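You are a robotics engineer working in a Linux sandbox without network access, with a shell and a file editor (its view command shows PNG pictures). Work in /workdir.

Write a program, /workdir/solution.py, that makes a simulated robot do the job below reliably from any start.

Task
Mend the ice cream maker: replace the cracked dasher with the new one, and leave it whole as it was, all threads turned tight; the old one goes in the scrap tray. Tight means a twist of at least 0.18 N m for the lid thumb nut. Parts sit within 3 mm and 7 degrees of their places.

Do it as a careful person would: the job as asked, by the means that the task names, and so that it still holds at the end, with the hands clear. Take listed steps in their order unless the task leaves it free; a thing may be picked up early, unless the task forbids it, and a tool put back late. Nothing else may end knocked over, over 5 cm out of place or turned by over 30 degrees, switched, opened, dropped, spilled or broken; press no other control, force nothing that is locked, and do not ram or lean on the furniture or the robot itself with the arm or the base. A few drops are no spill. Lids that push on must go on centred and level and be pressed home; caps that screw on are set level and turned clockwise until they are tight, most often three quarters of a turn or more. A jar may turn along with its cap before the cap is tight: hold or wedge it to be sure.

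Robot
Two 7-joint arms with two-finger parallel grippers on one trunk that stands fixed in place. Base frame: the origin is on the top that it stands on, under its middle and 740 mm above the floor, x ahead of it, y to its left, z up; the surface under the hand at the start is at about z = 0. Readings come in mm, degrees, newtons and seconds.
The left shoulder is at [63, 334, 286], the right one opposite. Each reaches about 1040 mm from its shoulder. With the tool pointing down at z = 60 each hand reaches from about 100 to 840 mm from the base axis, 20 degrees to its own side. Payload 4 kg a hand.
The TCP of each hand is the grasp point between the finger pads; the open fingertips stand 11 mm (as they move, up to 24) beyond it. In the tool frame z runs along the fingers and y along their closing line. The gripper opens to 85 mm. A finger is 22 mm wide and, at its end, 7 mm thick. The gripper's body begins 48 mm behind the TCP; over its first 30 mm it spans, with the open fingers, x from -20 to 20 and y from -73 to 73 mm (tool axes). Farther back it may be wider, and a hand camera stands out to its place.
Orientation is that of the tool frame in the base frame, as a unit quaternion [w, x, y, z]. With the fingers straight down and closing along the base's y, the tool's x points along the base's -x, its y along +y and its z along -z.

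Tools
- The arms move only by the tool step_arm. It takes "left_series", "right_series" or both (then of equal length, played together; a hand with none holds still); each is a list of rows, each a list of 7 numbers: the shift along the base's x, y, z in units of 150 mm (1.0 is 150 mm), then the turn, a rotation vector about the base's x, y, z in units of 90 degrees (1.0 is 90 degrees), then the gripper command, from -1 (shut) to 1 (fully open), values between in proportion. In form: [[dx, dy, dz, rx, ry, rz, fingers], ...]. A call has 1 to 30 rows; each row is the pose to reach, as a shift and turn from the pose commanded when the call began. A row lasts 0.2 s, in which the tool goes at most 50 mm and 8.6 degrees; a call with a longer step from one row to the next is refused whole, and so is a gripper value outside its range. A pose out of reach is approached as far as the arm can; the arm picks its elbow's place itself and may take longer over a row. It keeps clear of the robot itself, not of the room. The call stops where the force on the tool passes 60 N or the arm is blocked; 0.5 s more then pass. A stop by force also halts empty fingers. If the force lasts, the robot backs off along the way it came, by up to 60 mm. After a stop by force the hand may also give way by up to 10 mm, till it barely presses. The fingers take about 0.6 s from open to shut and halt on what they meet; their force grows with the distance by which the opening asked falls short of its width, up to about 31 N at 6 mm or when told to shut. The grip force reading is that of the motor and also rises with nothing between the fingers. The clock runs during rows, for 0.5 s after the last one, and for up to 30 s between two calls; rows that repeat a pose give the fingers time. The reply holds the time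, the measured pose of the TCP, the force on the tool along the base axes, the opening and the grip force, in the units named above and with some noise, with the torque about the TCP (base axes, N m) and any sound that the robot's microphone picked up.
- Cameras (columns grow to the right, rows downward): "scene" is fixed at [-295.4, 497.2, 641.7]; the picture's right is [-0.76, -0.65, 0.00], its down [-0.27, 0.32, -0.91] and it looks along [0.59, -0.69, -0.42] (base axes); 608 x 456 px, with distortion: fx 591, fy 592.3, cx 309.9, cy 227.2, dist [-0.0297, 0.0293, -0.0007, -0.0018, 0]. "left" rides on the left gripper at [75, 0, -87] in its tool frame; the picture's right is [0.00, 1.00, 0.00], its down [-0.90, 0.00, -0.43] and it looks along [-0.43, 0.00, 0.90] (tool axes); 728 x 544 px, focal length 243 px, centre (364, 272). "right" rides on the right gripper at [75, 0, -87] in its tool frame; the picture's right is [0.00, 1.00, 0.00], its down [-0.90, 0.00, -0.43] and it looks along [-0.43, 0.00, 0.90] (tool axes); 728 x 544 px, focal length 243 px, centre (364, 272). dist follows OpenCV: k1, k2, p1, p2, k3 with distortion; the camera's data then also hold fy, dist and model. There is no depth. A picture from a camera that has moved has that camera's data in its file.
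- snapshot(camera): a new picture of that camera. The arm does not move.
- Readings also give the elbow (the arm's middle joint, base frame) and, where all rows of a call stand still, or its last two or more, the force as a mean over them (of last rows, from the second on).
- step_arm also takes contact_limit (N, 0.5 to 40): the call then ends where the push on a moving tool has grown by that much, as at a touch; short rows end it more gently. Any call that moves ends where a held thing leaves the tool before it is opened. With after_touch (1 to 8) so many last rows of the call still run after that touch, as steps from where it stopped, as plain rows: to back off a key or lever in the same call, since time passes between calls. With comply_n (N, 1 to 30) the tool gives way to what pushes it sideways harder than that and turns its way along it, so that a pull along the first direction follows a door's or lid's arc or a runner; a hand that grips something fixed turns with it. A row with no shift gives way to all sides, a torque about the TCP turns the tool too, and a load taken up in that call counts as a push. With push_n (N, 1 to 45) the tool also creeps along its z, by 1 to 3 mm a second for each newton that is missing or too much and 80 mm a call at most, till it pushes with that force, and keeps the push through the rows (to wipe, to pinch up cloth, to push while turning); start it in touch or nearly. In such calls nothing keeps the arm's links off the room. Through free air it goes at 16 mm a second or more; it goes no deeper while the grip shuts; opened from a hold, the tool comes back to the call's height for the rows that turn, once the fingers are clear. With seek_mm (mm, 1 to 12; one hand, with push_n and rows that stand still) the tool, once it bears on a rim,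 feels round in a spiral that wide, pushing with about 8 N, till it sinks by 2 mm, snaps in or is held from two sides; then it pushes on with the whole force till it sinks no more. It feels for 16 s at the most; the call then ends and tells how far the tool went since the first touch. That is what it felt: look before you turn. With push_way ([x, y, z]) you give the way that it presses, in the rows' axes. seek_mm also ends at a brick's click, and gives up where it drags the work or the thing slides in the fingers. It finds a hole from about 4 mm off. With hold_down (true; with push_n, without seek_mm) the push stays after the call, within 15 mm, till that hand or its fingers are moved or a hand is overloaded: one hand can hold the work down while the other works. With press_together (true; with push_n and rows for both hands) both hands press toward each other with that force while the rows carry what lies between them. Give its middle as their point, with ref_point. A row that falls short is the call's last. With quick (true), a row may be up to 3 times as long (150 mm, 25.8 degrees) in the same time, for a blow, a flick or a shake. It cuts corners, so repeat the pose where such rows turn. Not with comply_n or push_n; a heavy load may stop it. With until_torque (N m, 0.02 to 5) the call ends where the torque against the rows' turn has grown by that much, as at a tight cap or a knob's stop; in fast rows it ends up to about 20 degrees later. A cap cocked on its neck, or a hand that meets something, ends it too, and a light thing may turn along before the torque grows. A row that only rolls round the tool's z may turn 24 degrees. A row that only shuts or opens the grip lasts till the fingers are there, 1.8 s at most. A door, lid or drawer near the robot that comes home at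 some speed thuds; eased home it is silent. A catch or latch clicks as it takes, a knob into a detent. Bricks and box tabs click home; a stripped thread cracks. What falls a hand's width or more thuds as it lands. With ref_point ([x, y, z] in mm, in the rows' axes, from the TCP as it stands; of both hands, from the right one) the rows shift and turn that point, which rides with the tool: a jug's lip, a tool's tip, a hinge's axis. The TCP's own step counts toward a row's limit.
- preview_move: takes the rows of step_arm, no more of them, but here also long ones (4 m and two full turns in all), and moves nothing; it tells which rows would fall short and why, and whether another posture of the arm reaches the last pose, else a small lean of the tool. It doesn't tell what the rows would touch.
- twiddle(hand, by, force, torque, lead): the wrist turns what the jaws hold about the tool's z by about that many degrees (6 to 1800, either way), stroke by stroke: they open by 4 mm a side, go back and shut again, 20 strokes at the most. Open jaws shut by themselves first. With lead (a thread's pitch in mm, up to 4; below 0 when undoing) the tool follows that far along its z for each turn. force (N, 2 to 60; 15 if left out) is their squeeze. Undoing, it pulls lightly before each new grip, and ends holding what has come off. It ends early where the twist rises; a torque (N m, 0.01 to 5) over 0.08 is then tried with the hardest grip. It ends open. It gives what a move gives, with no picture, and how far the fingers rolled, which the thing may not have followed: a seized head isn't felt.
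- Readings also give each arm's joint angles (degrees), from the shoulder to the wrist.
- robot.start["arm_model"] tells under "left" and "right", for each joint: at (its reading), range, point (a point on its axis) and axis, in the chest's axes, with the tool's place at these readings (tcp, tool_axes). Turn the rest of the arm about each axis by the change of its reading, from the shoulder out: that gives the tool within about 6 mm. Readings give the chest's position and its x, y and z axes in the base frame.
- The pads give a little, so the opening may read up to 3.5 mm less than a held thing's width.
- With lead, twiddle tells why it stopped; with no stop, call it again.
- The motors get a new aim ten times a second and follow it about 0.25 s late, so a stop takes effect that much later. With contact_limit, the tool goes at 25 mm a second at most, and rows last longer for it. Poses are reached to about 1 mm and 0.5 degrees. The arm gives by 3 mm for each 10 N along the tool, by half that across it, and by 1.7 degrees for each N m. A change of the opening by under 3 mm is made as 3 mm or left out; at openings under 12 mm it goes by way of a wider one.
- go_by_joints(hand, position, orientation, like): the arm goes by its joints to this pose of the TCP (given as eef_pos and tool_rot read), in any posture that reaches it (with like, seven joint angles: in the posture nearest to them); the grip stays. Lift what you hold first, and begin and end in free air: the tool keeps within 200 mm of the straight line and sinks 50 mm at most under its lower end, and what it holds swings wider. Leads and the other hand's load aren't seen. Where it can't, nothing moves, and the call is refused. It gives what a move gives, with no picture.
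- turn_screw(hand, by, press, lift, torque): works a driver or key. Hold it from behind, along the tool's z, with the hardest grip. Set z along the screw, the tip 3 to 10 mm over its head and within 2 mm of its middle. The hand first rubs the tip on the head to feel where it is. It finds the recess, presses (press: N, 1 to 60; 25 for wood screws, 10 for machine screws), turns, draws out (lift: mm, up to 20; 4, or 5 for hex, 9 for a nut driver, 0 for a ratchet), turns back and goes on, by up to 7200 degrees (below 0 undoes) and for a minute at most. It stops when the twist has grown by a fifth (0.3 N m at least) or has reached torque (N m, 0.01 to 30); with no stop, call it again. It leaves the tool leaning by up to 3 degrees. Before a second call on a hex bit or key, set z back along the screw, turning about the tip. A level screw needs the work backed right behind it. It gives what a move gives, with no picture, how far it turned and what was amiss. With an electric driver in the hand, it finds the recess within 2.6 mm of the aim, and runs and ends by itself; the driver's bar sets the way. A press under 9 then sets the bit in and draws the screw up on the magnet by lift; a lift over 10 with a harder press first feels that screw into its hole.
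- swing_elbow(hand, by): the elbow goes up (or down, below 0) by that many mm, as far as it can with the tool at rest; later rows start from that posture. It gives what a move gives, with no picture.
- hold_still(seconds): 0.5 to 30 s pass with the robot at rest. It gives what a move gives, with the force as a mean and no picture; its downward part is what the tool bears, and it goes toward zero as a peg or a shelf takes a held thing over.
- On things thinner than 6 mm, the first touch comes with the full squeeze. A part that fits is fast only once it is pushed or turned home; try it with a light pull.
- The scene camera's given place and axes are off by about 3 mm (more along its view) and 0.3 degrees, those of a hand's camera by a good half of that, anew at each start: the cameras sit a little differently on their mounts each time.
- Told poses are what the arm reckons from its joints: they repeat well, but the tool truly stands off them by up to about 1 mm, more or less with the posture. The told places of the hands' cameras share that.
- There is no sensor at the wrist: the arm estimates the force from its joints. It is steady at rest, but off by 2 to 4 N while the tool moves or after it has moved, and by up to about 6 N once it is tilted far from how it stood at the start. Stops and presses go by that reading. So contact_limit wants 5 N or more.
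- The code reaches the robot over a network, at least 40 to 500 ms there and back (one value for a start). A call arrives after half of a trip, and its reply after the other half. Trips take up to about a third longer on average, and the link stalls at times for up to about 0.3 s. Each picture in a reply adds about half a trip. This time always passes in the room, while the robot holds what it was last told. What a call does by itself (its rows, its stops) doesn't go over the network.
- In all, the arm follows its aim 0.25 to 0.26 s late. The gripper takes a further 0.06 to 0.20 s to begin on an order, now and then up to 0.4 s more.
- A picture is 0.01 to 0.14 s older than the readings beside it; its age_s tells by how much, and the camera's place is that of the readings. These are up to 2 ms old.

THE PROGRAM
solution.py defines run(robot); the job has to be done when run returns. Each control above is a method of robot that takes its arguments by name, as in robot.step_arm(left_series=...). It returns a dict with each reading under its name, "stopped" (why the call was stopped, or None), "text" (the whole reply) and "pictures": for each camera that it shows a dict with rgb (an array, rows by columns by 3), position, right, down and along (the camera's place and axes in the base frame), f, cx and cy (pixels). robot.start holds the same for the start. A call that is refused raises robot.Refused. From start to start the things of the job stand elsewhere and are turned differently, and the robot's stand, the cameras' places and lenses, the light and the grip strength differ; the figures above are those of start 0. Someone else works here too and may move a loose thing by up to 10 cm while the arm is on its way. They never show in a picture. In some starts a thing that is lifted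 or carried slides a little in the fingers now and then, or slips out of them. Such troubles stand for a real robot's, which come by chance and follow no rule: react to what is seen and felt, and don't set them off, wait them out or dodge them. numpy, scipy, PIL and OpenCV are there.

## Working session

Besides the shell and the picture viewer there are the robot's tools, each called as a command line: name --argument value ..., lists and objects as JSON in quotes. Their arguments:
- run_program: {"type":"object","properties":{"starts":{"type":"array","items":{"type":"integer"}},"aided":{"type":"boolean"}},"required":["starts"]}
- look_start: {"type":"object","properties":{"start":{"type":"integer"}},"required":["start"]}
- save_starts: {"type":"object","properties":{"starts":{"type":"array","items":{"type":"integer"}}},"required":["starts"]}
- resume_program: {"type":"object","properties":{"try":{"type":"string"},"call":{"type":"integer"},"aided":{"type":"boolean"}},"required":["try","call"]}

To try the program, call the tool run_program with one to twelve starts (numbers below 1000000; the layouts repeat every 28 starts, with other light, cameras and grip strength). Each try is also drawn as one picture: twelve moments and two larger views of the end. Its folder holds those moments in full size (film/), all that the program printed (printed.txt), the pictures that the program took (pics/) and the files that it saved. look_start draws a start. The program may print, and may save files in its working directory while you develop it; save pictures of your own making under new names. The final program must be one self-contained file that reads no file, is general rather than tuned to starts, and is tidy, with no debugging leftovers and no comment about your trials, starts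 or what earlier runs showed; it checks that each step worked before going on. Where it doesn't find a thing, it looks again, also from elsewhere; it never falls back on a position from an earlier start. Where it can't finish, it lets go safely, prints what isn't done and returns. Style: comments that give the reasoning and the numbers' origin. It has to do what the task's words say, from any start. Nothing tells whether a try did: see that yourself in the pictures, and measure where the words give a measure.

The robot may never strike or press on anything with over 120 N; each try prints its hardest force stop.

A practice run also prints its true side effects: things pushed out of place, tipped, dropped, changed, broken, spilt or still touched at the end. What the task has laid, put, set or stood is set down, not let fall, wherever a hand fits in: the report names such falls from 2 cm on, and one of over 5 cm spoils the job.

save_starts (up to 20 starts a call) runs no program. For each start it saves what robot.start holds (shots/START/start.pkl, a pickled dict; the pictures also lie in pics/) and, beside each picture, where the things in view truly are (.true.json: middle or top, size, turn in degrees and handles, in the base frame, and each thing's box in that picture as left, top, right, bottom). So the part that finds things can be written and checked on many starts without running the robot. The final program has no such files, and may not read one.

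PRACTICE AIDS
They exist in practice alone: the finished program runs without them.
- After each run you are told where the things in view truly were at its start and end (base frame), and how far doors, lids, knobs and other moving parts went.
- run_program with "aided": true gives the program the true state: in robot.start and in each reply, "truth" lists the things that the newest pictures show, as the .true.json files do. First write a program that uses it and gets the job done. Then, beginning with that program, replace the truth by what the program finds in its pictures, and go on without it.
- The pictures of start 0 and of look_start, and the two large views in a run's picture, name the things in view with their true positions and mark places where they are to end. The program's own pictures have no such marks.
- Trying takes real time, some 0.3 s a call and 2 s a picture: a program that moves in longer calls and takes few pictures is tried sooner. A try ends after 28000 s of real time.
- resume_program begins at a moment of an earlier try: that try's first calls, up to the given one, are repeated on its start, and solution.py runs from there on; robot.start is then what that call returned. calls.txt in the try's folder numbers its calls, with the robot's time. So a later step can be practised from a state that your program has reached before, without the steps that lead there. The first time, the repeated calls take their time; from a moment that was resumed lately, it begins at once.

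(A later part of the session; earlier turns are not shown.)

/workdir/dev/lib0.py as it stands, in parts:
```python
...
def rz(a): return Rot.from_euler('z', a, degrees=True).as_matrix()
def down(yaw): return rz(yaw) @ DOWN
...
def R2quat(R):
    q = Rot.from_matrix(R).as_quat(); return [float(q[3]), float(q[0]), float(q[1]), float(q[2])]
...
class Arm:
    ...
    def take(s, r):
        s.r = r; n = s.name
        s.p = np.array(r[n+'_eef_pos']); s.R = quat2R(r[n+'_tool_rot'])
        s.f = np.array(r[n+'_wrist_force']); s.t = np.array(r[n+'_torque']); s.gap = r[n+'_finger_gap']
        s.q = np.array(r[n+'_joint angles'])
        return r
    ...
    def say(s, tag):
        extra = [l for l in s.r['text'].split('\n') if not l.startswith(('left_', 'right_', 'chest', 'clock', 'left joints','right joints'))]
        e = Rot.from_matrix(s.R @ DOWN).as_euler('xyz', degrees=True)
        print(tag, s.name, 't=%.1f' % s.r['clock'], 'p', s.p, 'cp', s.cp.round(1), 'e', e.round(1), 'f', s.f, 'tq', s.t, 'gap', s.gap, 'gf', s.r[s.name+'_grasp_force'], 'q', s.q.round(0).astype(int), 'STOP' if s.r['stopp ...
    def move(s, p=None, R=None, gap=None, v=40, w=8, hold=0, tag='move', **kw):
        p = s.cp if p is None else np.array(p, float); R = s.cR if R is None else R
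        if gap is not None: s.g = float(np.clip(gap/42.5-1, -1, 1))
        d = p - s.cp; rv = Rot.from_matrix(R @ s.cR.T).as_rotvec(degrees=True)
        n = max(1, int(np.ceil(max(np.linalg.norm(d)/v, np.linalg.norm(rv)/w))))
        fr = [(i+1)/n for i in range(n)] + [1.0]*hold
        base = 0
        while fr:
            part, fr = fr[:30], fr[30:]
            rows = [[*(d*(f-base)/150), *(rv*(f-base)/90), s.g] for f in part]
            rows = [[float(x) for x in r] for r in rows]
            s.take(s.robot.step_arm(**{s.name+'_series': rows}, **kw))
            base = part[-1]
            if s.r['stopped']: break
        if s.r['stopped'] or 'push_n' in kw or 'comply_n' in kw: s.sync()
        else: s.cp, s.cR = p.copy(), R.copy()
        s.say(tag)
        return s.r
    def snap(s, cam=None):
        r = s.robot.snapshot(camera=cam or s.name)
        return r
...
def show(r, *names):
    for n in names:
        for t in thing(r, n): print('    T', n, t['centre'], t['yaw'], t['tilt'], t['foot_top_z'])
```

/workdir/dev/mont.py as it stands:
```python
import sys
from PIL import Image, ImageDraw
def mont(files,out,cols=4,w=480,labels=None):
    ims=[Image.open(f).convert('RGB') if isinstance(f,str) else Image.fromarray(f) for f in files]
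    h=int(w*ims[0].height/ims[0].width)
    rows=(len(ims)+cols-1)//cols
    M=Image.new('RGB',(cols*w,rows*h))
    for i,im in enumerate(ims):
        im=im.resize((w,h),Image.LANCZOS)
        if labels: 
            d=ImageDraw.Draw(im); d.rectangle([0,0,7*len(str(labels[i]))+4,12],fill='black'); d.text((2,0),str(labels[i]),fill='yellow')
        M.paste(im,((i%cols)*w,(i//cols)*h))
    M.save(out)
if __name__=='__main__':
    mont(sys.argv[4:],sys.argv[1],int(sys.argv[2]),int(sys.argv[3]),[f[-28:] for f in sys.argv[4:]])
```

```bash
cd /workdir; d=$(ls -d runs/* | tail -1); echo $d; head -50 $d/printed.txt | cut -c1-200
```

```text
runs/005_start19
move right t=116.7 p [ 360.4 -244.4  152.4] cp [ 360.2 -244.3  152. ] e [  -0.3    0.2 -120.2] f [ 0.6  0.2 -0.4] tq [-0.02  0.03  0.  ] gap 41.5 gf 0.0 q [ 18  14   4 124  -2  42  46]   []
move right t=119.5 p [ 360.1 -243.9  152.5] cp [ 360.2 -244.3  152. ] e [-0.2 -0.  69.6] f [ 0.5 -0.9 -1.1] tq [0.21 0.06 0.05] gap 41.5 gf 0.1 q [ 75  42  93 126 -47  66 -68]   []
shut right t=121.0 p [ 359.6 -243.6  152.3] cp [ 360.2 -244.3  152. ] e [-0.1  0.1 69.9] f [-1.8  0.3 -1.3] tq [0.22 0.06 0.13] gap 27.2 gf 32.7 q [ 75  42  93 126 -47  66 -68]   []
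move right t=123.2 p [ 359.4 -244.2  152.6] cp [ 360.2 -244.3  152.4] e [   0.2   -0.1 -154.6] f [-2.1  1.4 -0.6] tq [ 0.13  0.3  -0.01] gap 27.2 gf 33.0 q [ 10  14  -6 124   3  42   7]   []
move right t=125.4 p [ 360.1 -244.5  153. ] cp [ 360.2 -244.3  152.8] e [  0.    0.  -19.7] f [ 0.5 -0.1 -0.6] tq [0.07 0.21 0.02] gap 27.2 gf 32.4 q [-39  47 -88 122  52  68  85]   []
pull right t=126.6 p [ 360.1 -244.5  153. ] cp [ 360.2 -244.3  154.8] e [  0.2   0.  -19.9] f [ 1.6  0.1 -6.4] tq [0.22 0.17 0.01] gap 27.2 gf 32.9 q [-39  47 -88 122  52  67  85]   []
    T lid thumb nut [274.0, -91.0, 132.0] -61.0 0 [121.0, 142.0]
    T lid thumb nut [360.0, -244.0, 134.0] -122.0 0 [124.0, 145.0]
    T ice cream tub [317.0, -168.0, 68.0] -61.0 0 [0.0, 135.0]
move right t=127.4 p [ 360.1 -244.5  153. ] cp [ 360.2 -244.3  152.8] e [  0.2   0.  -19.9] f [ 0.3 -1.1 -0.5] tq [0.25 0.12 0.01] gap 27.2 gf 32.9 q [-39  47 -88 122  52  67  85]   []
move right t=128.4 p [ 360.2 -244.5  153. ] cp [ 360.2 -244.3  152.8] e [  0.2   0.  -19.9] f [ 1.6 -0.3 -0.3] tq [0.12 0.26 0.  ] gap 40.0 gf 0.1 q [-39  47 -88 122  52  67  85]   []
move right t=130.5 p [ 360.1 -244.   152.9] cp [ 360.2 -244.3  152.8] e [  -0.1    0.1 -155. ] f [ 0.4  0.1 -0.5] tq [ 0.06 -0.01 -0.03] gap 40.0 gf 0.1 q [ 23  14   8 124  -3  42  13]   []
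move right t=132.8 p [ 361.1 -244.4  153.3] cp [ 360.2 -244.3  152.8] e [-0.3 -0.1 70. ] f [ 0.5  1.  -0.6] tq [-0.1  -0.02 -0.02] gap 40.0 gf 0.1 q [ 75  42  93 126 -47  66 -68]   []
shut right t=133.9 p [ 359.8 -244.1  152.6] cp [ 360.2 -244.3  152.8] e [ 0.2 -0.1 69.9] f [-0.5  0.9 -0.5] tq [-0.11 -0.06  0.02] gap 27.2 gf 32.9 q [ 75  42  93 126 -47  66 -68]   []
move right t=136.1 p [ 359.5 -244.8  153.3] cp [ 360.2 -244.3  153.1] e [   0.1   -0.  -154.9] f [-1.4  1.1 -0.3] tq [-0.01  0.05  0.03] gap 27.2 gf 33.2 q [ 10  14  -6 124   2  42   7]   []
move right t=138.3 p [ 360.  -244.7  153.8] cp [ 360.2 -244.3  153.5] e [  0.1   0.1 -19.9] f [-0.2  0.3 -0.4] tq [ 0.05 -0.08 -0.01] gap 27.2 gf 32.3 q [-39  47 -88 122  52  68  85]   []
pull right t=139.5 p [ 360.  -244.2  155.7] cp [ 360.2 -244.3  155.5] e [ -0.1   0.1 -20. ] f [-0.1  0.3 -0.7] tq [-0.03 -0.05  0.06] gap 27.2 gf 33.1 q [-39  46 -88 122  52  68  85]   []
    T lid thumb nut [274.0, -91.0, 132.0] -60.0 0 [121.0, 142.0]
    T lid thumb nut [360.0, -244.0, 137.0] 147.0 0 [127.0, 148.0]
    T ice cream tub [317.0, -168.0, 68.0] -60.0 0 [0.0, 135.0]
pull2 right t=140.7 p [ 359.7 -244.4  157.7] cp [ 360.2 -244.3  157.5] e [ -0.1   0.1 -20.1] f [ 0.2 -0.1 -0.8] tq [ 0.09  0.01 -0.01] gap 27.2 gf 32.7 q [-39  46 -89 122  51  68  86]   []
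    T lid thumb nut [274.0, -91.0, 132.0] -60.0 0 [121.0, 142.0]
    T lid thumb nut [360.0, -244.0, 139.0] 147.0 0 [129.0, 150.0]
    T ice cream tub [317.0, -168.0, 68.0] -60.0 0 [0.0, 135.0]
```

```bash
cd /workdir; tail -3 runs/005_start19/calls.txt; cat > dev/t4.py <<'E'
def run(robot):
    L, R = Arm(robot,'left'), Arm(robot,'right')
    c = np.array([317.,-167.6,0]); yaw=-60.5
    u = rz(yaw)@[1,0,0]
    n=c+88*u
    R.move(n+[0,0,175],v=5); R.snap()
    R.move(n+[0,0,230],down(-150),w=8); 
    pk=np.array([450.,-230,0])
    R.move(pk+[0,0,230]); R.move(pk+[0,0,40]); R.move(pk+[0,0,20], v=2, contact_limit=6); show(R.snap(),'lid thumb nut')
    R.move(gap=45); R.move(pk+[0,0,70]); show(R.snap(),'lid thumb nut')
    R.move(pk+[0,0,230])
    R.move(n+[0,0,230]); R.move(n+[0,0,160],gap=85); R.snap(); R.move(n+[0,0,230],gap=42)
    n=c-88*u
    y=-220
    R.move(n+[0,0,230],down(y)); z=149
    R.move(n+[0,0,z])
    tot=0
    for k in range(10):
        R.move(gap=0,tag='shut')
        a=180 if tot<1000 else 45
        y+=a; z+=a/360; tot+=a
        R.move(n+[0,0,z],down(y),w=23)
        if tot>1000:
            R.move(n+[0,0,z+2.5],hold=2,tag='pull %d'%tot)
            if R.f[2]>-3: break
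            R.move(n+[0,0,z])
        R.move(gap=40)
        y-=a
        R.move(R=down(y),w=23)
    R.move(n+[0,0,175],v=5); show(R.snap(),'lid thumb nut','ice cream tub')
    R.move(n+[0,0,230],down(-150),w=8); 
    pk=np.array([450.,-140,0])
    R.move(pk+[0,0,230]); R.move(pk+[0,0,40]); R.move(pk+[0,0,20], v=2, contact_limit=6)
    R.move(gap=45); R.move(pk+[0,0,230])
    R.move(c+[0,0,230],down(yaw-90),gap=60)
    R.move(c+[0,0,152],v=20); R.snap()
    R.move(gap=0,tag='shut'); show(R.snap(),'ice cream lid','cracked dasher')
    for z in (155,160,170,185,205):
        R.move(c+[0,0,z],v=4,hold=1)
    R.move(c+[0,0,240]); show(R.snap(),'ice cream lid','cracked dasher')
    pk=np.array([400.,20,0])
    R.move(pk+[0,0,240]); R.move(pk+[0,0,50]); R.move(pk+[0,0,25], v=2, contact_limit=6); show(R.snap(),'ice cream lid')
    R.move(gap=60); R.move(pk+[0,0,90],gap=85); show(R.snap(),'ice cream lid')
    R.move(pk+[0,0,230]); R.move(c+[0,0,230]); R.move(c+[0,0,185]); show(R.snap(),'cracked dasher','ice cream tub')
    R.move(c+[0,0,165],gap=40); R.snap()
    R.move(gap=0,tag='shut'); show(R.snap(),'cracked dasher')
    R.move(c+[0,0,185],v=5); R.move(c+[0,0,320]); show(R.snap(),'cracked dasher')
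E
cat dev/lib0.py dev/t4.py > solution.py
```

```text
53 139.5 s snapshot
54 140.7 s step_arm
55 140.8 s snapshot
```

resume_program --try "005_start19" --call 54 --aided true

```text
start 19: the program ran to its end; ended at 256 s after 105 calls; force stops 3, the hardest at 98 N; side effects: none; picture: runs/006_start19/film.png
truly, at the start (base frame, mm): ice cream tub middle [317.0, -168.0, 68.0], turned -61.0 degrees; new dasher middle [285.0, -412.0, 82.0], turned -65.0 degrees; ice cream lid middle [317.0, -168.0, 134.0], turned -61.0 degrees; ice cream crank middle [328.0, -187.0, 176.0], turned -61.0 degrees; lid thumb nut middle [274.0, -91.0, 132.0], turned -61.0 degrees; lid thumb nut middle [360.0, -244.0, 132.0], turned -61.0 degrees; cracked dasher middle [317.0, -168.0, 94.0], turned -61.0 degrees; scrap top [313.0, 196.0, 4.0], turned -112.0 degrees; scrap tray middle [313.0, 196.0, 15.0], turned -112.0 degrees; dasher holder middle [285.0, -412.0, 11.0], turned -65.0 degrees; ice cream leaflet middle [646.0, -158.0, 133.0], turned -84.0 degrees
truly, at the end (base frame, mm): ice cream tub middle [333.0, -151.0, 68.0], turned -47.0 degrees; new dasher middle [285.0, -412.0, 82.0], turned -65.0 degrees; ice cream lid middle [334.0, -152.0, 134.0], turned -47.0 degrees; ice cream crank middle [452.0, -340.0, 23.0], turned -61.0 degrees; lid thumb nut middle [273.0, -87.0, 132.0], turned -93.0 degrees; lid thumb nut middle [451.0, -230.0, 11.0], turned 16.0 degrees; cracked dasher middle [333.0, -152.0, 94.0], turned -47.0 degrees; scrap top [313.0, 196.0, 4.0], turned -112.0 degrees; dasher holder middle [285.0, -412.0, 11.0], turned -65.0 degrees
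5.0, 153.0]
move right t=247.4 p [282.8 -84.3 166.3] cp [400.  20. 230.] e [ -2.6   3.7 132.2] f [ 0.6 -0.6 -1.1] tq [ 0.18  0.03 -0.05] gap 84.8 gf 0.1 q [  10   83 -123  120   68  117  176]   ['right hand out of reach, approached as far as the arm can: row 3 (row 3: joint 6, 7 at its end (1 is at the shoulder); short by 35.0 mm and 0.0 degrees)', 'stops so far: 3, the hardest at 98 N']
move right t=249.3 p [ 206.4 -256.   166. ] cp [ 317.  -167.6  230. ] e [ -2.9   3.4 132.1] f [1.1 0.8 0. ] tq [ 0.02  0.05 -0.06] gap 84.8 gf 0.0 q [ -16   67 -135  145   43   97  172]   ['right hand out of reach, approached as far as the arm can: row 6 (row 6: joint 4 at its end (1 is at the shoulder); short by 17.0 mm and 0.0 degrees)', 'stops so far: 3, the hardest at 98 N']
move right t=250.0 p [ 207.3 -256.5  165.2] cp [ 317.  -167.6  185. ] e [ -2.8   3.4 132.1] f [ 0.2  0.7 -0.5] tq [-0.05  0.01  0.07] gap 84.8 gf 0.0 q [ -18   66 -133  145   44   94  175]   ['right hand out of reach, approached as far as the arm can: row 1 (row 1: joint 4, 7 at its end (1 is at the shoulder); short by 21.0 mm and 0.0 degrees)', 'stops so far: 3, the hardest at 98 N']
    T cracked dasher [333.0, -152.0, 94.0] -47.0 0 [18.0, 170.0]
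    T ice cream tub [333.0, -151.0, 68.0] -47.0 0 [0.0, 135.0]
move right t=251.4 p [ 207.6 -256.   164.4] cp [ 317.  -167.6  165. ] e [ -2.8   3.4 132.1] f [ 0.4  0.3 -0.5] tq [-0.02  0.02  0.17] gap 40.5 gf 0.0 q [ -18   66 -133  145   45   95  175]   ['right hand out of reach, approached as far as the arm can: row 1 (row 1: joint 4, 7 at its end (1 is at the shoulder); short by 19.0 mm and 0.0 degrees)', 'stops so far: 3, the hardest at 98 N']
shut right t=252.6 p [ 207.6 -256.   164.4] cp [ 317.  -167.6  165. ] e [ -2.8   3.4 132.1] f [ 0.3  0.5 -0.3] tq [-0.05  0.02  0.17] gap 0.0 gf 23.3 q [ -18   66 -133  145   45   94  175]   ['stops so far: 3, the hardest at 98 N']
    T cracked dasher [333.0, -152.0, 94.0] -47.0 0 [18.0, 170.0]
move right t=254.1 p [ 207.7 -255.8  184. ] cp [ 317.  -167.6  185. ] e [ -2.8   3.3 132.1] f [ 0.7  0.7 -0.6] tq [0.06 0.   0.01] gap 0.0 gf 22.9 q [ -18   65 -136  142   42   98  176]   ['stops so far: 3, the hardest at 98 N']
move right t=255.4 p [ 208.3 -255.8  318.9] cp [ 317.  -167.6  320. ] e [ -2.8   3.2 132.1] f [ 0.3  0.3 -2. ] tq [ 0.02 -0.01 -0.07] gap 0.0 gf 23.0 q [ -15   60 -151  121   30  116  175]   ['stops so far: 3, the hardest at 98 N']
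    T cracked dasher [333.0, -152.0, 94.0] -47.0 0 [18.0, 170.0]
```

```bash
cd /workdir; d=$(ls -d runs/* | tail -1); echo $d; grep -E "^(pull|shut| )|STOP" $d/printed.txt | cut -c1-170;  python3 dev/mont.py dev/m1.png 3 600 $(ls $d/pics/*_right.png | tail -n 12)
```

```text
runs/006_start19
move right t=151.4 p [ 450.2 -230.1   26.8] cp [ 450.2 -230.1   26.8] e [  -0.    -0.1 -149.6] f [0.3 0.  0.9] tq [0.05 0.   0.28] gap 26.8 gf 33.4 q [-11  45 -38 114  46
    T lid thumb nut [274.0, -91.0, 132.0] -60.0 0 [121.0, 142.0]
    T lid thumb nut [451.0, -230.0, 11.0] 16.0 0 [0.0, 21.0]
    T lid thumb nut [274.0, -91.0, 132.0] -60.0 0 [121.0, 142.0]
    T lid thumb nut [451.0, -230.0, 11.0] 16.0 0 [0.0, 21.0]
shut right t=163.4 p [272.8 -91.3 149. ] cp [273.7 -91.  149. ] e [  0.2   0.1 139.8] f [0.2 1.4 0.5] tq [-0.15  0.18  0.11] gap 27.5 gf 32.9 q [  20   19  -36  122   16 
shut right t=172.0 p [272.3 -90.5 149.7] cp [273.7 -91.  149.5] e [  0.    0.3 132.7] f [ 2.8  3.  -0.3] tq [0.05 0.02 0.08] gap 27.2 gf 33.1 q [  10   88 -125  122   68 
shut right t=176.2 p [272.2 -90.5 149.7] cp [273.7 -91.  150. ] e [  0.1   0.3 132.7] f [ 1.1  0.7 -0.4] tq [0.06 0.05 0.05] gap 27.2 gf 32.5 q [  10   88 -125  122   68 
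shut right t=179.9 p [270.6 -90.4 150.1] cp [273.7 -91.  150.5] e [ -0.3   0.2 133.2] f [2.9 2.8 1.2] tq [-0.03  0.04  0.01] gap 27.2 gf 33.7 q [  10   87 -125  122   68 
shut right t=183.9 p [270.4 -90.4 150.1] cp [273.7 -91.  151. ] e [ -0.3   0.2 133.7] f [1.2 0.8 0.2] tq [-0.03  0.08 -0.02] gap 27.2 gf 32.5 q [  10   87 -125  122   68 
shut right t=187.9 p [270.3 -90.5 150.1] cp [273.7 -91.  151.5] e [ -0.2   0.3 133.7] f [ 1.1  0.8 -0.1] tq [-0.02  0.14 -0.03] gap 27.2 gf 33.2 q [  10   87 -125  122   
pull 1080 right t=189.9 p [269.3 -90.9 150.1] cp [273.7 -91.  154.5] e [ -0.5   0.2 133.7] f [ 3.9  1.6 -5.4] tq [0.07 0.26 0.07] gap 26.8 gf 32.5 q [  10   87 -125  122 
shut right t=193.5 p [268.5 -90.3 150. ] cp [273.7 -91.  152. ] e [ -0.3   0.2 134.2] f [2.7 1.6 0.2] tq [-0.09  0.23 -0.04] gap 26.8 gf 32.9 q [  10   87 -125  122   68 
pull 1125 right t=195.4 p [267.1 -91.  150. ] cp [273.7 -91.  154.6] e [ -0.4   0.3 134.7] f [ 3.5  1.9 -5.5] tq [-0.1   0.2   0.03] gap 26.8 gf 32.9 q [  10   87 -125  1
shut right t=199.6 p [267.9 -90.9 150.2] cp [273.7 -91.  152.1] e [-1.   0.5 89.7] f [ 3.5  0.8 -0.8] tq [-0.06 -0.03 -0.02] gap 28.0 gf 32.6 q [  -1   64 -102  122   62 
pull 1170 right t=201.9 p [266.7 -91.7 150.4] cp [273.7 -91.  154.8] e [ -0.8   0.3 134.4] f [-0.7 -1.9 -4.6] tq [0.02 0.1  0.02] gap 28.0 gf 32.6 q [  10   87 -125  123 
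shut right t=205.8 p [267.5 -91.1 150.3] cp [273.7 -91.  152.2] e [-0.8  0.2 89.5] f [ 1.2  0.8 -0.7] tq [ 0.05 -0.01 -0.11] gap 27.2 gf 32.7 q [  -1   64 -103  122   62 
pull 1215 right t=208.1 p [266.3 -91.8 150.4] cp [273.7 -91.  154.9] e [ -0.4   0.2 134.6] f [-0.6 -1.1 -6.5] tq [-0.1   0.01 -0.08] gap 26.8 gf 33.4 q [  10   87 -125  1
shut right t=212.1 p [266.9 -91.2 150.2] cp [273.7 -91.  152.4] e [-0.8  0.5 89.6] f [2.3 0.5 0. ] tq [-0.03  0.15 -0.01] gap 28.0 gf 32.8 q [  -1   64 -102  122   62   8
pull 1260 right t=214.3 p [266.5 -91.5 150.3] cp [273.7 -91.  155. ] e [ -0.4   0.2 134.7] f [-1.1 -2.1 -6.1] tq [ 0.02  0.22 -0.08] gap 28.0 gf 33.3 q [  10   87 -125  1
    T lid thumb nut [268.0, -92.0, 132.0] -105.0 0 [122.0, 143.0]
    T lid thumb nut [451.0, -230.0, 11.0] 16.0 0 [0.0, 21.0]
    T ice cream tub [314.0, -167.0, 68.0] -58.0 0 [0.0, 135.0]
move right t=223.4 p [266.6 -87.8  94.9] cp [266.6 -87.8  94.9] e [ -1.7   0.2 132.6] f [ 1.6 -0.3  4.8] tq [-0.09  0.25  0.08] gap 40.5 gf 0.0 q [   8   91 -116  128   7
move right t=224.6 p [266.5 -87.7  95. ] cp [266.5 -87.7  95. ] e [ -1.7   0.2 132.7] f [1.5 0.6 2. ] tq [-0.16  0.23  0.13] gap 40.5 gf 0.0 q [   8   90 -116  128   76  
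move right t=228.9 p [275.3 -89.1  95.3] cp [275.3 -89.1  95.3] e [ -2.5   0.  133.4] f [ 0.8 -0.4  4.1] tq [0.06 0.   0.07] gap 60.5 gf 0.0 q [   9   95 -121  128   77  
shut right t=230.1 p [272.5 -91.   95.1] cp [275.3 -89.1  95.3] e [ -1.5   0.2 132.8] f [-5.4 -3.1  5.8] tq [-0.53  0.6  -0.26] gap 36.0 gf 31.1 q [   9   95 -120  127   
    T ice cream lid [316.0, -165.0, 134.0] -60.0 0 [115.0, 153.0]
    T cracked dasher [316.0, -166.0, 94.0] -60.0 0 [18.0, 170.0]
    T ice cream lid [336.0, -165.0, 193.0] -47.0 7 [160.0, 226.0]
    T cracked dasher [333.0, -162.0, 153.0] -47.0 7 [72.0, 235.0]
move right t=241.3 p [279.5 -91.7  96.6] cp [279.5 -91.7  96.6] e [ -2.3   4.6 132.8] f [  0.9  -0.8 -13.4] tq [ 0.53  0.67 -0.02] gap 34.0 gf 29.1 q [  11   92 -118  127
move right t=242.6 p [279.4 -91.5  97.6] cp [279.4 -91.5  97.6] e [ -2.1   5.3 132.8] f [  1.    0.5 -14.1] tq [0.53 0.6  0.02] gap 34.0 gf 29.8 q [  12   92 -117  126   
    T ice cream lid [335.0, -153.0, 135.0] -47.0 1 [115.0, 155.0]
    T ice cream lid [334.0, -152.0, 134.0] -47.0 0 [115.0, 153.0]
    T cracked dasher [333.0, -152.0, 94.0] -47.0 0 [18.0, 170.0]
    T ice cream tub [333.0, -151.0, 68.0] -47.0 0 [0.0, 135.0]
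shut right t=252.6 p [ 207.6 -256.   164.4] cp [ 317.  -167.6  165. ] e [ -2.8   3.4 132.1] f [ 0.3  0.5 -0.3] tq [-0.05  0.02  0.17] gap 0.0 gf 23.3 q [ -18   66 -133  1
    T cracked dasher [333.0, -152.0, 94.0] -47.0 0 [18.0, 170.0]
    T cracked dasher [333.0, -152.0, 94.0] -47.0 0 [18.0, 170.0]
```

View /workdir/dev/m1.png

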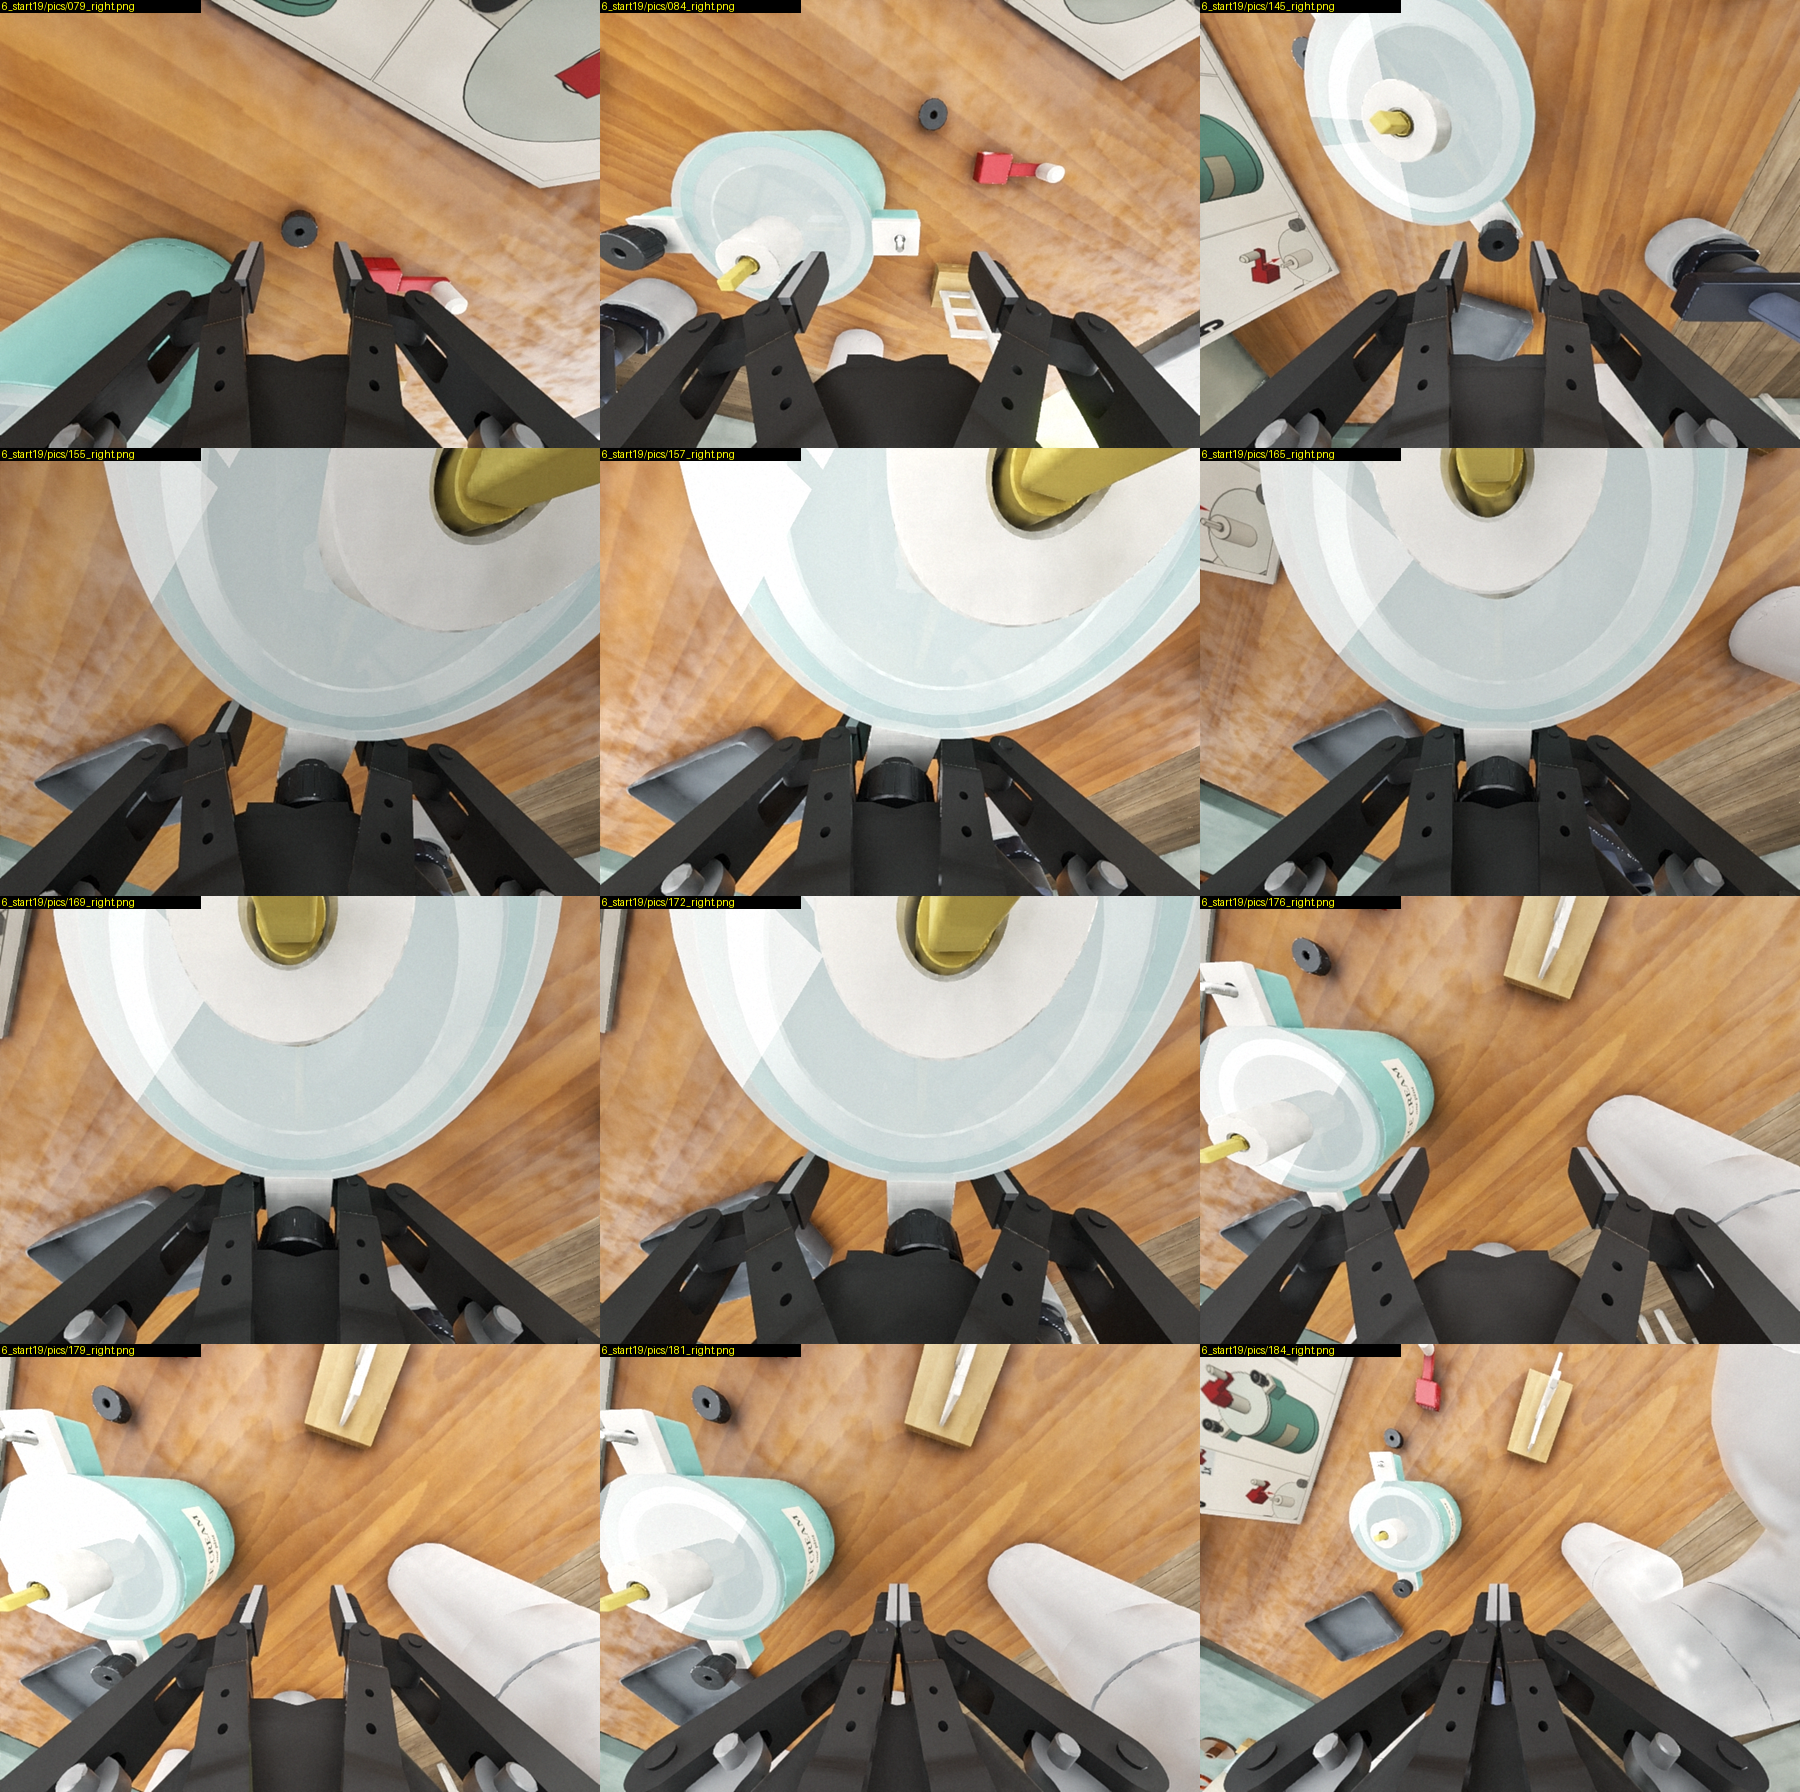

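```bash
cd /workdir; grep -v "^ " runs/006_start19/printed.txt | head -20 | sed -E 's/cp \[[^]]*\]//; s/f \[.*gf [0-9.]*//' | cut -c1-330
```

```text
move right t=142.1 p [ 360.3 -244.6  175. ]  e [ -0.1   0.1 -20.2]  q [-40  45 -91 120  49  70  87]   []
move right t=146.1 p [ 360.2 -244.2  229.9]  e [  -0.    -0.1 -149.7]  q [-37  15 -63 114  15  60  -3]   []
move right t=147.3 p [ 450.4 -229.4  230.2]  e [  -0.1   -0.2 -149.5]  q [-24  28 -56  99  25  67  -9]   []
move right t=149.0 p [ 450.  -229.2   40.1]  e [  -0.    -0.1 -149.5]  q [-12  44 -40 113  45  39 -25]   []
move right t=151.4 p [ 450.2 -230.1   26.8]  e [  -0.    -0.1 -149.6]  q [-11  45 -38 114  46  37 -26] STOP stopped in row 9 (right hand): the force on the tool changed by as much as was asked; the commanded pose now lies on the row's line, as far along as the tool got ["stopped in row 9 (right hand): the force on the tool chang
move right t=152.6 p [ 450.2 -230.1   26.8]  e [  -0.    -0.1 -149.6]  q [-11  45 -38 114  46  37 -26]   []
move right t=153.6 p [ 450.1 -229.6   71.3]  e [   0.     0.  -149.5]  q [-14  41 -42 112  40  43 -22]   []
move right t=155.1 p [ 449.6 -230.1  230.3]  e [   0.     0.  -149.6]  q [-25  27 -56 100  24  67  -8]   []
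move right t=156.2 p [ 359.  -244.4  230. ]  e [   0.1   -0.  -149.6]  q [-37  14 -63 114  14  60  -2]   []
move right t=157.2 p [ 359.2 -243.6  160.3]  e [  -0.    -0.1 -149.6]  q [-28  22 -56 122  25  48 -13]   []
move right t=158.7 p [ 359.4 -243.9  229.8]  e [   0.1    0.1 -149.6]  q [-37  14 -63 114  15  60  -2]   []
move right t=161.1 p [272.8 -91.  230.2]  e [  0.4   0.2 139.5]  q [ 14  10 -40 113   8  60 -98]   []
move right t=162.2 p [272.9 -90.8 148.9]  e [  0.3   0.1 139.8]  q [  20   19  -36  122   16   44 -106]   []
shut right t=163.4 p [272.8 -91.3 149. ]  e [  0.2   0.1 139.8]  q [  20   19  -36  122   16   44 -106]   []
move right t=166.4 p [273.3 -91.3 150. ]  e [  0.3  -0.  -39.9]  q [ -4  60 -98 121  60  80  23]   []
move right t=167.4 p [273.4 -91.3 149.9]  e [  0.3  -0.  -40.3]  q [ -4  59 -98 121  60  80  23]   []
move right t=170.8 p [271.9 -91.  149.5]  e [  0.2   0.2 132.7]  q [  10   88 -125  122   68  118  175]   ['right hand out of reach, approached as far as the arm can: row 8 (row 8: joint 6, 7 at its end (1 is at the shoulder); short by 1.0 mm and 7.0 degrees)']
shut right t=172.0 p [272.3 -90.5 149.7]  e [  0.    0.3 132.7]  q [  10   88 -125  122   68  118  175]   []
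move right t=172.8 p [272.2 -90.5 149.7]  e [  0.    0.3 132.7]  q [  10   88 -125  122   68  118  175]   ['right hand out of reach, approached as far as the arm can: row 1 (row 1: joint 6, 7 at its end (1 is at the shoulder); short by 1.0 mm and 22.0 degrees)']
move right t=174.3 p [272.2 -90.6 149.7]  e [  0.2   0.2 132.7]  q [  10   88 -125  122   68  118  175]   []
```

```bash
cd /workdir; cat > dev/kin.py <<'E'
import numpy as np, pickle, re, glob
from scipy.spatial.transform import Rotation as Rot
np.set_printoptions(suppress=True,precision=1,linewidth=200)
class Kin:
    def __init__(s, start, hand):
        m=start['arm_model'][hand]; o=np.array(start['chest position'])
        s.q0=np.array(m['at']); s.P=np.array(m['point'])+o; s.A=np.array(m['axis']); s.A/=np.linalg.norm(s.A,axis=1)[:,None]
        s.tcp=np.array(m['tcp'])+o; s.R0=np.array(m['tool_axes']).T; s.rng=np.array(m['range'])
    def fk(s,q):
        R=np.eye(3); t=np.zeros(3); P=[];A=[]
        Rs=Rot.from_rotvec(s.A*np.radians(np.array(q)-s.q0)[:,None]).as_matrix()
        for i in range(7):
            P.append(R@s.P[i]+t); A.append(R@s.A[i])
            t=t+R@(s.P[i]-Rs[i]@s.P[i]); R=R@Rs[i]
        p=R@s.tcp+t; P=np.array(P);A=np.array(A)
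        J=np.vstack([np.cross(A,p-P).T,A.T])
        return p,R@s.R0,J,P
if __name__=='__main__':
    st=pickle.load(open('shots/19/start.pkl','rb')); K=Kin(st,'right')
    print(K.fk(np.zeros(7)))
    print(Kin(st,'left').fk(np.zeros(7)))
    rows=[]
    for f in ['runs/004_start19','runs/005_start19','runs/006_start19']:
        for l in open(f+'/printed.txt'):
            if ' right t=' in l:
                g=lambda k: np.array(re.search(' '+k+r' \[([^\]]*)\]',l).group(1).split(),float)
                rows.append((g('p'),g('e'),g('q'),float(re.search(r't=([\d.]+)',l).group(1))))
    for a,b in list(zip(rows,rows[1:]))[:58]:
        q=a[2].copy(); d=b[0]-a[0]; dy=(b[1][2]-a[1][2]+179)%360-179
        if np.linalg.norm(d)<10 and abs(dy)<10: continue
        for k in range(100):
            p,R,J,P=K.fk(q); J=J.copy(); J[:3]/=1000
            q+=np.degrees(np.linalg.pinv(J)@np.r_[d/1000,0,0,np.radians(dy)]/100)
        print(d.round(),round(dy),'from',a[2],'got',b[2],'err',(b[2]-q).round(),'elbow',K.fk(b[2])[3][3].round())
E
python3 dev/kin.py; python3 - <<'E'
import pickle
for s in range(28):
    d=pickle.load(open(f'/workdir/shots/{s}/start.pkl','rb')); print(s,[round(x) for x in d['left_joint angles']],[round(x) for x in d['right_joint angles']])
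E
```

```text
(array([  60.4, -328.6, 1330.5]), array([[-1., -0.,  0.],
       [ 0., -1., -0.],
       [ 0., -0.,  1.]]), array([[  -1.4, 1044.7,   13.1,  623.8,    0.3,  309.5,    0. ],
       [   0.2,   -0. ,   -0.2,   -0.1,   -0.1,   -0. ,   -0.1],
       [   0. ,   -0.2,    0. ,   -0.1,   -0. ,   -0.1,   -0. ],
       [   0. ,    0. ,    0. ,    0. ,   -0. ,    0. ,   -0. ],
       [   0. ,    1. ,    0. ,    1. ,    0. ,    1. ,    0. ],
       [   1. ,    0. ,   -1. ,    0. ,   -1. ,    0. ,   -1. ]]), array([[  60.2, -330. ,  157.5],
       [  60.2, -335.3,  285.8],
       [  60.2, -341.7,  496.3],
       [  60.2, -335.4,  706.7],
       [  60.3, -329. ,  915.1],
       [  60.3, -328.8, 1021. ],
       [  60.3, -328.6, 1188.5]]))
(array([  60.2,  328.8, 1330.4]), array([[-1., -0.,  0.],
       [ 0., -1., -0.],
       [ 0., -0.,  1.]]), array([[  -1.2, 1044.6,   13. ,  623.9,    0.3,  309.5,   -0.1],
       [   0. ,    0.1,   -0.1,    0. ,   -0.1,   -0. ,   -0.1],
       [   0. ,    0.1,   -0. ,    0.1,   -0. ,    0. ,    0. ],
       [   0. ,   -0. ,    0. ,   -0. ,    0. ,    0. ,    0. ],
       [   0. ,    1. ,   -0. ,    1. ,    0. ,    1. ,   -0. ],
       [  -1. ,    0. ,    1. ,   -0. ,    1. ,    0. ,    1. ]]), array([[  60.2,  330. ,  157.5],
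       [  60.3,  335.4,  285.8],
       [  60.2,  341.8,  496.2],
       [  60.2,  335.3,  706.6],
       [  60.2,  329. ,  915. ],
       [  60.2,  328.8, 1020.9],
       [  60.2,  328.7, 1188.4]]))
[  -0.    0. -121.] 0 from [113.  -3.  80. 109.   3.  72.  85.] got [ 88.  18.  70. 124. -21.  52. 114.] err [ 0. -0. -1. -0.  1. -0. -1.] elbow [  75. -195.  684.]
[-1.  0. 60.] 0 from [ 91.  15.  72. 122. -17.  55. 109.] got [105.   6.  80. 114.  -6.  65.  97.] err [ 1.  0.  1. -1. -0.  0.  1.] elbow [  57. -279.  704.]
[ 123. -153.   -0.] 0 from [105.   6.  80. 114.  -6.  65.  97.] got [ 52.  22.  70. 103. -21.  71. 142.] err [-0.  1.  1.  1. -0.  0. -0.] elbow [ 168. -207.  674.]
[   1.    1. -220.] 0 from [ 52.  22.  70. 103. -21.  71. 142.] got [ 29.  40.  39. 120. -43.  35. 160.] err [-4. -3. -8. -0.  6. -5. -5.] elbow [ 303. -203.  606.]
[  1.  -1. -14.] 0 from [ 29.  40.  39. 120. -43.  35. 160.] got [ 23.  40.  30. 120. -39.  30. 156.] err [-4. -2. -7. -0.  6. -3. -6.] elbow [ 314. -229.  606.]
[-1.  0. 54.] 0 from [ 23.  40.  30. 120. -39.  30. 156.] got [ 28.  33.  36. 118. -31.  38. 149.] err [-0. -0. -1. -0.  1. -0. -1.] elbow [ 268. -227.  637.]
[  0.  -0. 180.] 0 from [ 28.  33.  36. 118. -31.  38. 149.] got [ 40.  15.  50. 103. -12.  67. 132.] err [ 0. -1.  2.  1.  0. -0. -0.] elbow [ 152. -263.  691.]
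[-123.  152.   -1.] -90 from [ 40.  15.  50. 103. -12.  67. 132.] got [ 81.   2.  52. 114.  -2.  64.   1.] err [-0. -0. -1. -0. -1. -1.  0.] elbow [  71. -312.  706.]
[  0.  -0. -85.] 0 from [ 81.   2.  52. 114.  -2.  64.   1.] got [ 77.  14.  54. 124. -15.  49.  16.] err [ 3.  2.  3. -0. -2.  1.  2.] elbow [  92. -228.  693.]
[-0.  0. 45.] 0 from [ 77.  14.  54. 124. -15.  49.  16.] got [ 82.   7.  56. 120.  -8.  57.   8.] err [ 0. -1. -0.  1. -0. -0. -0.] elbow [  76. -275.  703.]
[ 43. -77.   0.] 0 from [ 82.   7.  56. 120.  -8.  57.   8.] got [ 68.  10.  61. 118. -10.  58.  28.] err [ 0.  1.  1. -1.  0.  0.  0.] elbow [  98. -260.  699.]
[  0.   0. -70.] 0 from [ 68.  10.  61. 118. -10.  58.  28.] got [ 58.  19.  54. 126. -22.  46.  40.] err [-1. -0. -1.  1. -0. -0. -0.] elbow [ 142. -214.  682.]
[-0.  0.  0.] -170 from [ 18.  14.   4. 124.  -2.  42.  46.] got [ 75.  42.  93. 126. -47.  66. -68.] err [ 26.  26.  52.   1. -32.  22.  42.] elbow [146. -57. 594.]
[-0. -1.  0.] 136 from [ 75.  42.  93. 126. -47.  66. -68.] got [ 10.  14.  -6. 124.   3.  42.   7.] err [-50.  -5. -63.  -2.  25.  -4. -28.] elbow [ 161. -318.  694.]
[ 1. -0.  0.] 135 from [ 10.  14.  -6. 124.   3.  42.   7.] got [-39.  47. -88. 122.  52.  68.  85.] err [-23.  30. -52.  -1.  38.  25. -45.] elbow [ 289. -530.  577.]
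[-0.  0. -0.] -135 from [-39.  47. -88. 122.  52.  67.  85.] got [ 23.  14.   8. 124.  -3.  42.  13.] err [ 48.  -8.  61.   1. -28.  -4.  32.] elbow [ 157. -295.  694.]
[ 1. -0.  0.] -135 from [ 23.  14.   8. 124.  -3.  42.  13.] got [ 75.  42.  93. 126. -47.  66. -68.] err [ 28.  26.  56.   2. -33.  22.  42.] elbow [146. -57. 594.]
[-0. -1.  1.] 135 from [ 75.  42.  93. 126. -47.  66. -68.] got [ 10.  14.  -6. 124.   2.  42.   7.] err [-50.  -5. -63.  -2.  24.  -4. -28.] elbow [ 161. -318.  694.]
[0. 0. 0.] 135 from [ 10.  14.  -6. 124.   2.  42.   7.] got [-39.  47. -88. 122.  52.  68.  85.] err [-25.  29. -52.  -1.  37.  24. -43.] elbow [ 289. -530.  577.]
[ 1. -0. 17.] 0 from [-39.  46. -89. 122.  51.  68.  86.] got [-40.  45. -91. 120.  49.  70.  87.] err [ 0.  0.  0. -0.  0. -0. -1.] elbow [ 277. -527.  588.]
[-0.  0. 55.] -130 from [-40.  45. -91. 120.  49.  70.  87.] got [-37.  15. -63. 114.  15.  60.  -3.] err [ 0. -0.  1.  0. -1. -1.  1.] elbow [ 138. -399.  694.]
[90. 15.  0.] 0 from [-37.  15. -63. 114.  15.  60.  -3.] got [-24.  28. -56.  99.  25.  67.  -9.] err [ 0.  0. -0. -0.  1.  1. -1.] elbow [ 233. -416.  660.]
[  -0.    0. -190.] 0 from [-24.  28. -56.  99.  25.  67.  -9.] got [-12.  44. -40. 113.  45.  39. -25.] err [ 0. -0. -1.  0.  1. -0.  0.] elbow [ 342. -397.  591.]
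[  0.  -1. -13.] 0 from [-12.  44. -40. 113.  45.  39. -25.] got [-11.  45. -38. 114.  46.  37. -26.] err [ 0. -0.  0.  1. -1. -0.  0.] elbow [ 348. -393.  586.]
[-0.  0. 44.] 0 from [-11.  45. -38. 114.  46.  37. -26.] got [-14.  41. -42. 112.  40.  43. -22.] err [ 1.  0.  1. -0. -0. -0. -1.] elbow [ 323. -403.  606.]
[ -0.  -0. 159.] 0 from [-14.  41. -42. 112.  40.  43. -22.] got [-25.  27. -56. 100.  24.  67.  -8.] err [-1. -0. -1.  0. -0.  1.  1.] elbow [ 226. -416.  663.]
[-91. -14.  -0.] 0 from [-25.  27. -56. 100.  24.  67.  -8.] got [-37.  14. -63. 114.  14.  60.  -2.] err [ 1. -0.  1. -1. -0. -1. -0.] elbow [ 132. -395.  696.]
[  0.   1. -70.] 0 from [-37.  14. -63. 114.  14.  60.  -2.] got [-28.  22. -56. 122.  25.  48. -13.] err [-0.  0. -0.  0.  1.  0. -1.] elbow [ 191. -409.  678.]
[ 0. -0. 70.] 0 from [-28.  22. -56. 122.  25.  48. -13.] got [-37.  14. -63. 114.  15.  60.  -2.] err [ 0. -0.  0. -0. -0.  0.  1.] elbow [ 132. -395.  696.]
[-87. 153.   0.] -71 from [-37.  14. -63. 114.  15.  60.  -2.] got [ 14.  10. -40. 113.   8.  60. -98.] err [ 9. -3. 11.  1. -4. -1.  3.] elbow [ 129. -320.  701.]
[  0.   0. -81.] 0 from [ 14.  10. -40. 113.   8.  60. -98.] got [  20.   19.  -36.  122.   16.   44. -106.] err [ 0.  0.  1.  0. -1. -1.  1.] elbow [ 188. -291.  685.]
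[0. 0. 1.] 180 from [  20.   19.  -36.  122.   16.   44. -106.] got [ -4.  60. -98. 121.  60.  80.  23.] err [  1.  16. -14.  -1.  10.  17. -13.] elbow [ 420. -368.  502.]
[-2.  0. -0.] 173 from [ -4.  59. -98. 121.  60.  80.  23.] got [  10.   88. -125.  122.   68.  118.  175.] err [ 0.  1. -2.  2.  0.  1. -2.] elbow [ 477. -272.  306.]
0 [36, 32, -11, 48, 6, 100, 135] [24, 13, 59, 82, -11, 91, -146]
1 [11, 7, -26, 88, 3, 86, 142] [-36, 35, -80, 82, 34, 91, 138]
2 [27, 24, -13, 64, 5, 93, 141] [119, -28, 73, 94, 27, 94, 134]
3 [36, 26, -1, 55, 0, 99, 143] [109, -33, 63, 102, 29, 94, 132]
4 [49, 38, 9, 42, -6, 101, 137] [-26, 18, 17, 84, -5, 79, -137]
5 [28, 24, -11, 58, 4, 98, 142] [38, 13, 60, 97, -12, 76, -156]
6 [38, 44, 3, 38, -2, 99, 144] [109, -41, 74, 105, 39, 89, 140]
7 [-53, 32, -85, 94, 32, 84, 145] [34, 16, -10, 82, 3, 82, 136]
8 [43, 32, 4, 46, -2, 102, 140] [92, -25, 59, 99, 21, 94, 146]
9 [-10, 12, -38, 83, 7, 88, 152] [-6, 19, -43, 89, 13, 77, 142]
10 [24, 26, -22, 61, 10, 94, 137] [96, -12, 57, 94, 10, 92, 140]
11 [32, 42, -9, 45, 6, 93, 141] [-21, 4, 16, 88, -1, 88, -143]
12 [33, 46, -15, 35, 11, 100, 139] [-1, 22, 37, 84, -13, 79, -141]
13 [25, 39, -16, 54, 10, 88, 142] [35, 12, 60, 88, -11, 86, -155]
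14 [23, 10, -18, 81, 3, 89, 139] [112, -31, 66, 100, 28, 93, 133]
15 [26, 39, -16, 53, 10, 89, 142] [112, -37, 75, 96, 36, 94, 142]
16 [24, 14, -21, 76, 5, 91, 135] [-39, 32, -76, 88, 32, 84, 142]
17 [23, 37, -17, 51, 10, 94, 144] [116, -30, 73, 103, 28, 87, 133]
18 [45, 37, 4, 36, -2, 107, 137] [27, 14, 63, 84, -13, 89, -145]
19 [26, 12, -16, 81, 3, 88, 138] [120, -29, 72, 91, 28, 98, 133]
20 [15, 8, -23, 86, 3, 86, 142] [16, 9, -24, 87, 4, 84, 140]
21 [-32, 24, -78, 85, 24, 90, 135] [11, 6, -25, 84, 2, 91, 144]
22 [12, 37, -34, 58, 20, 90, 139] [-46, 21, -85, 90, 21, 88, 141]
23 [-12, 7, -32, 91, 4, 83, 160] [14, 9, -26, 83, 4, 89, 140]
24 [20, 36, -21, 52, 12, 94, 143] [110, -30, 65, 97, 27, 96, 134]
25 [40, 34, -6, 41, 3, 104, 136] [6, 24, 44, 84, -16, 79, -141]
26 [0, 16, -34, 80, 9, 86, 146] [-23, 19, -61, 86, 16, 85, 142]
27 [18, 36, -24, 60, 14, 86, 142] [8, 19, 45, 89, -13, 78, -142]
```

```bash
cd /workdir; sed -n 66,72p runs/006_start19/calls.txt; python3 - <<'E'
s=open('dev/lib0.py').read()
s=s.replace("        s.say(tag)\n","        s.say(tag)\n        if 'out of reach' in s.r['text'] or (s.r['stopped'] and not kw): raise SystemExit\n")
s=s.replace("s.r['stopped'] or '', extra","[x[:150] for x in extra]")
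open('dev/lib0.py','w').write(s)
s=open('dev/t4.py').read()
a=s.index("    n=c+88*u"); b=s.index("    n=c-88*u")
s=s[:a]+s[b:]
s=s.replace("a=180 if","a=170 if").replace("w=23","w=13")
s=s.replace("    R.move(n+[0,0,230],down(y)); z=149","""    R.take(robot.go_by_joints(hand='right',position=list(n+[0,0,230]),orientation=R2quat(down(y)),like=[48,5,0,113,0,60,-90])); R.cp=n+[0,0,230]; R.cR=down(y); R.say('joints'); z=149""")
open('dev/t4.py','w').write(s)
E
cat dev/lib0.py dev/t4.py > solution.py
```

```text
66 156.2 s step_arm
67 157.2 s step_arm
68 157.2 s snapshot
69 158.7 s step_arm
70 161.1 s step_arm
71 162.2 s step_arm
72 163.4 s step_arm
```

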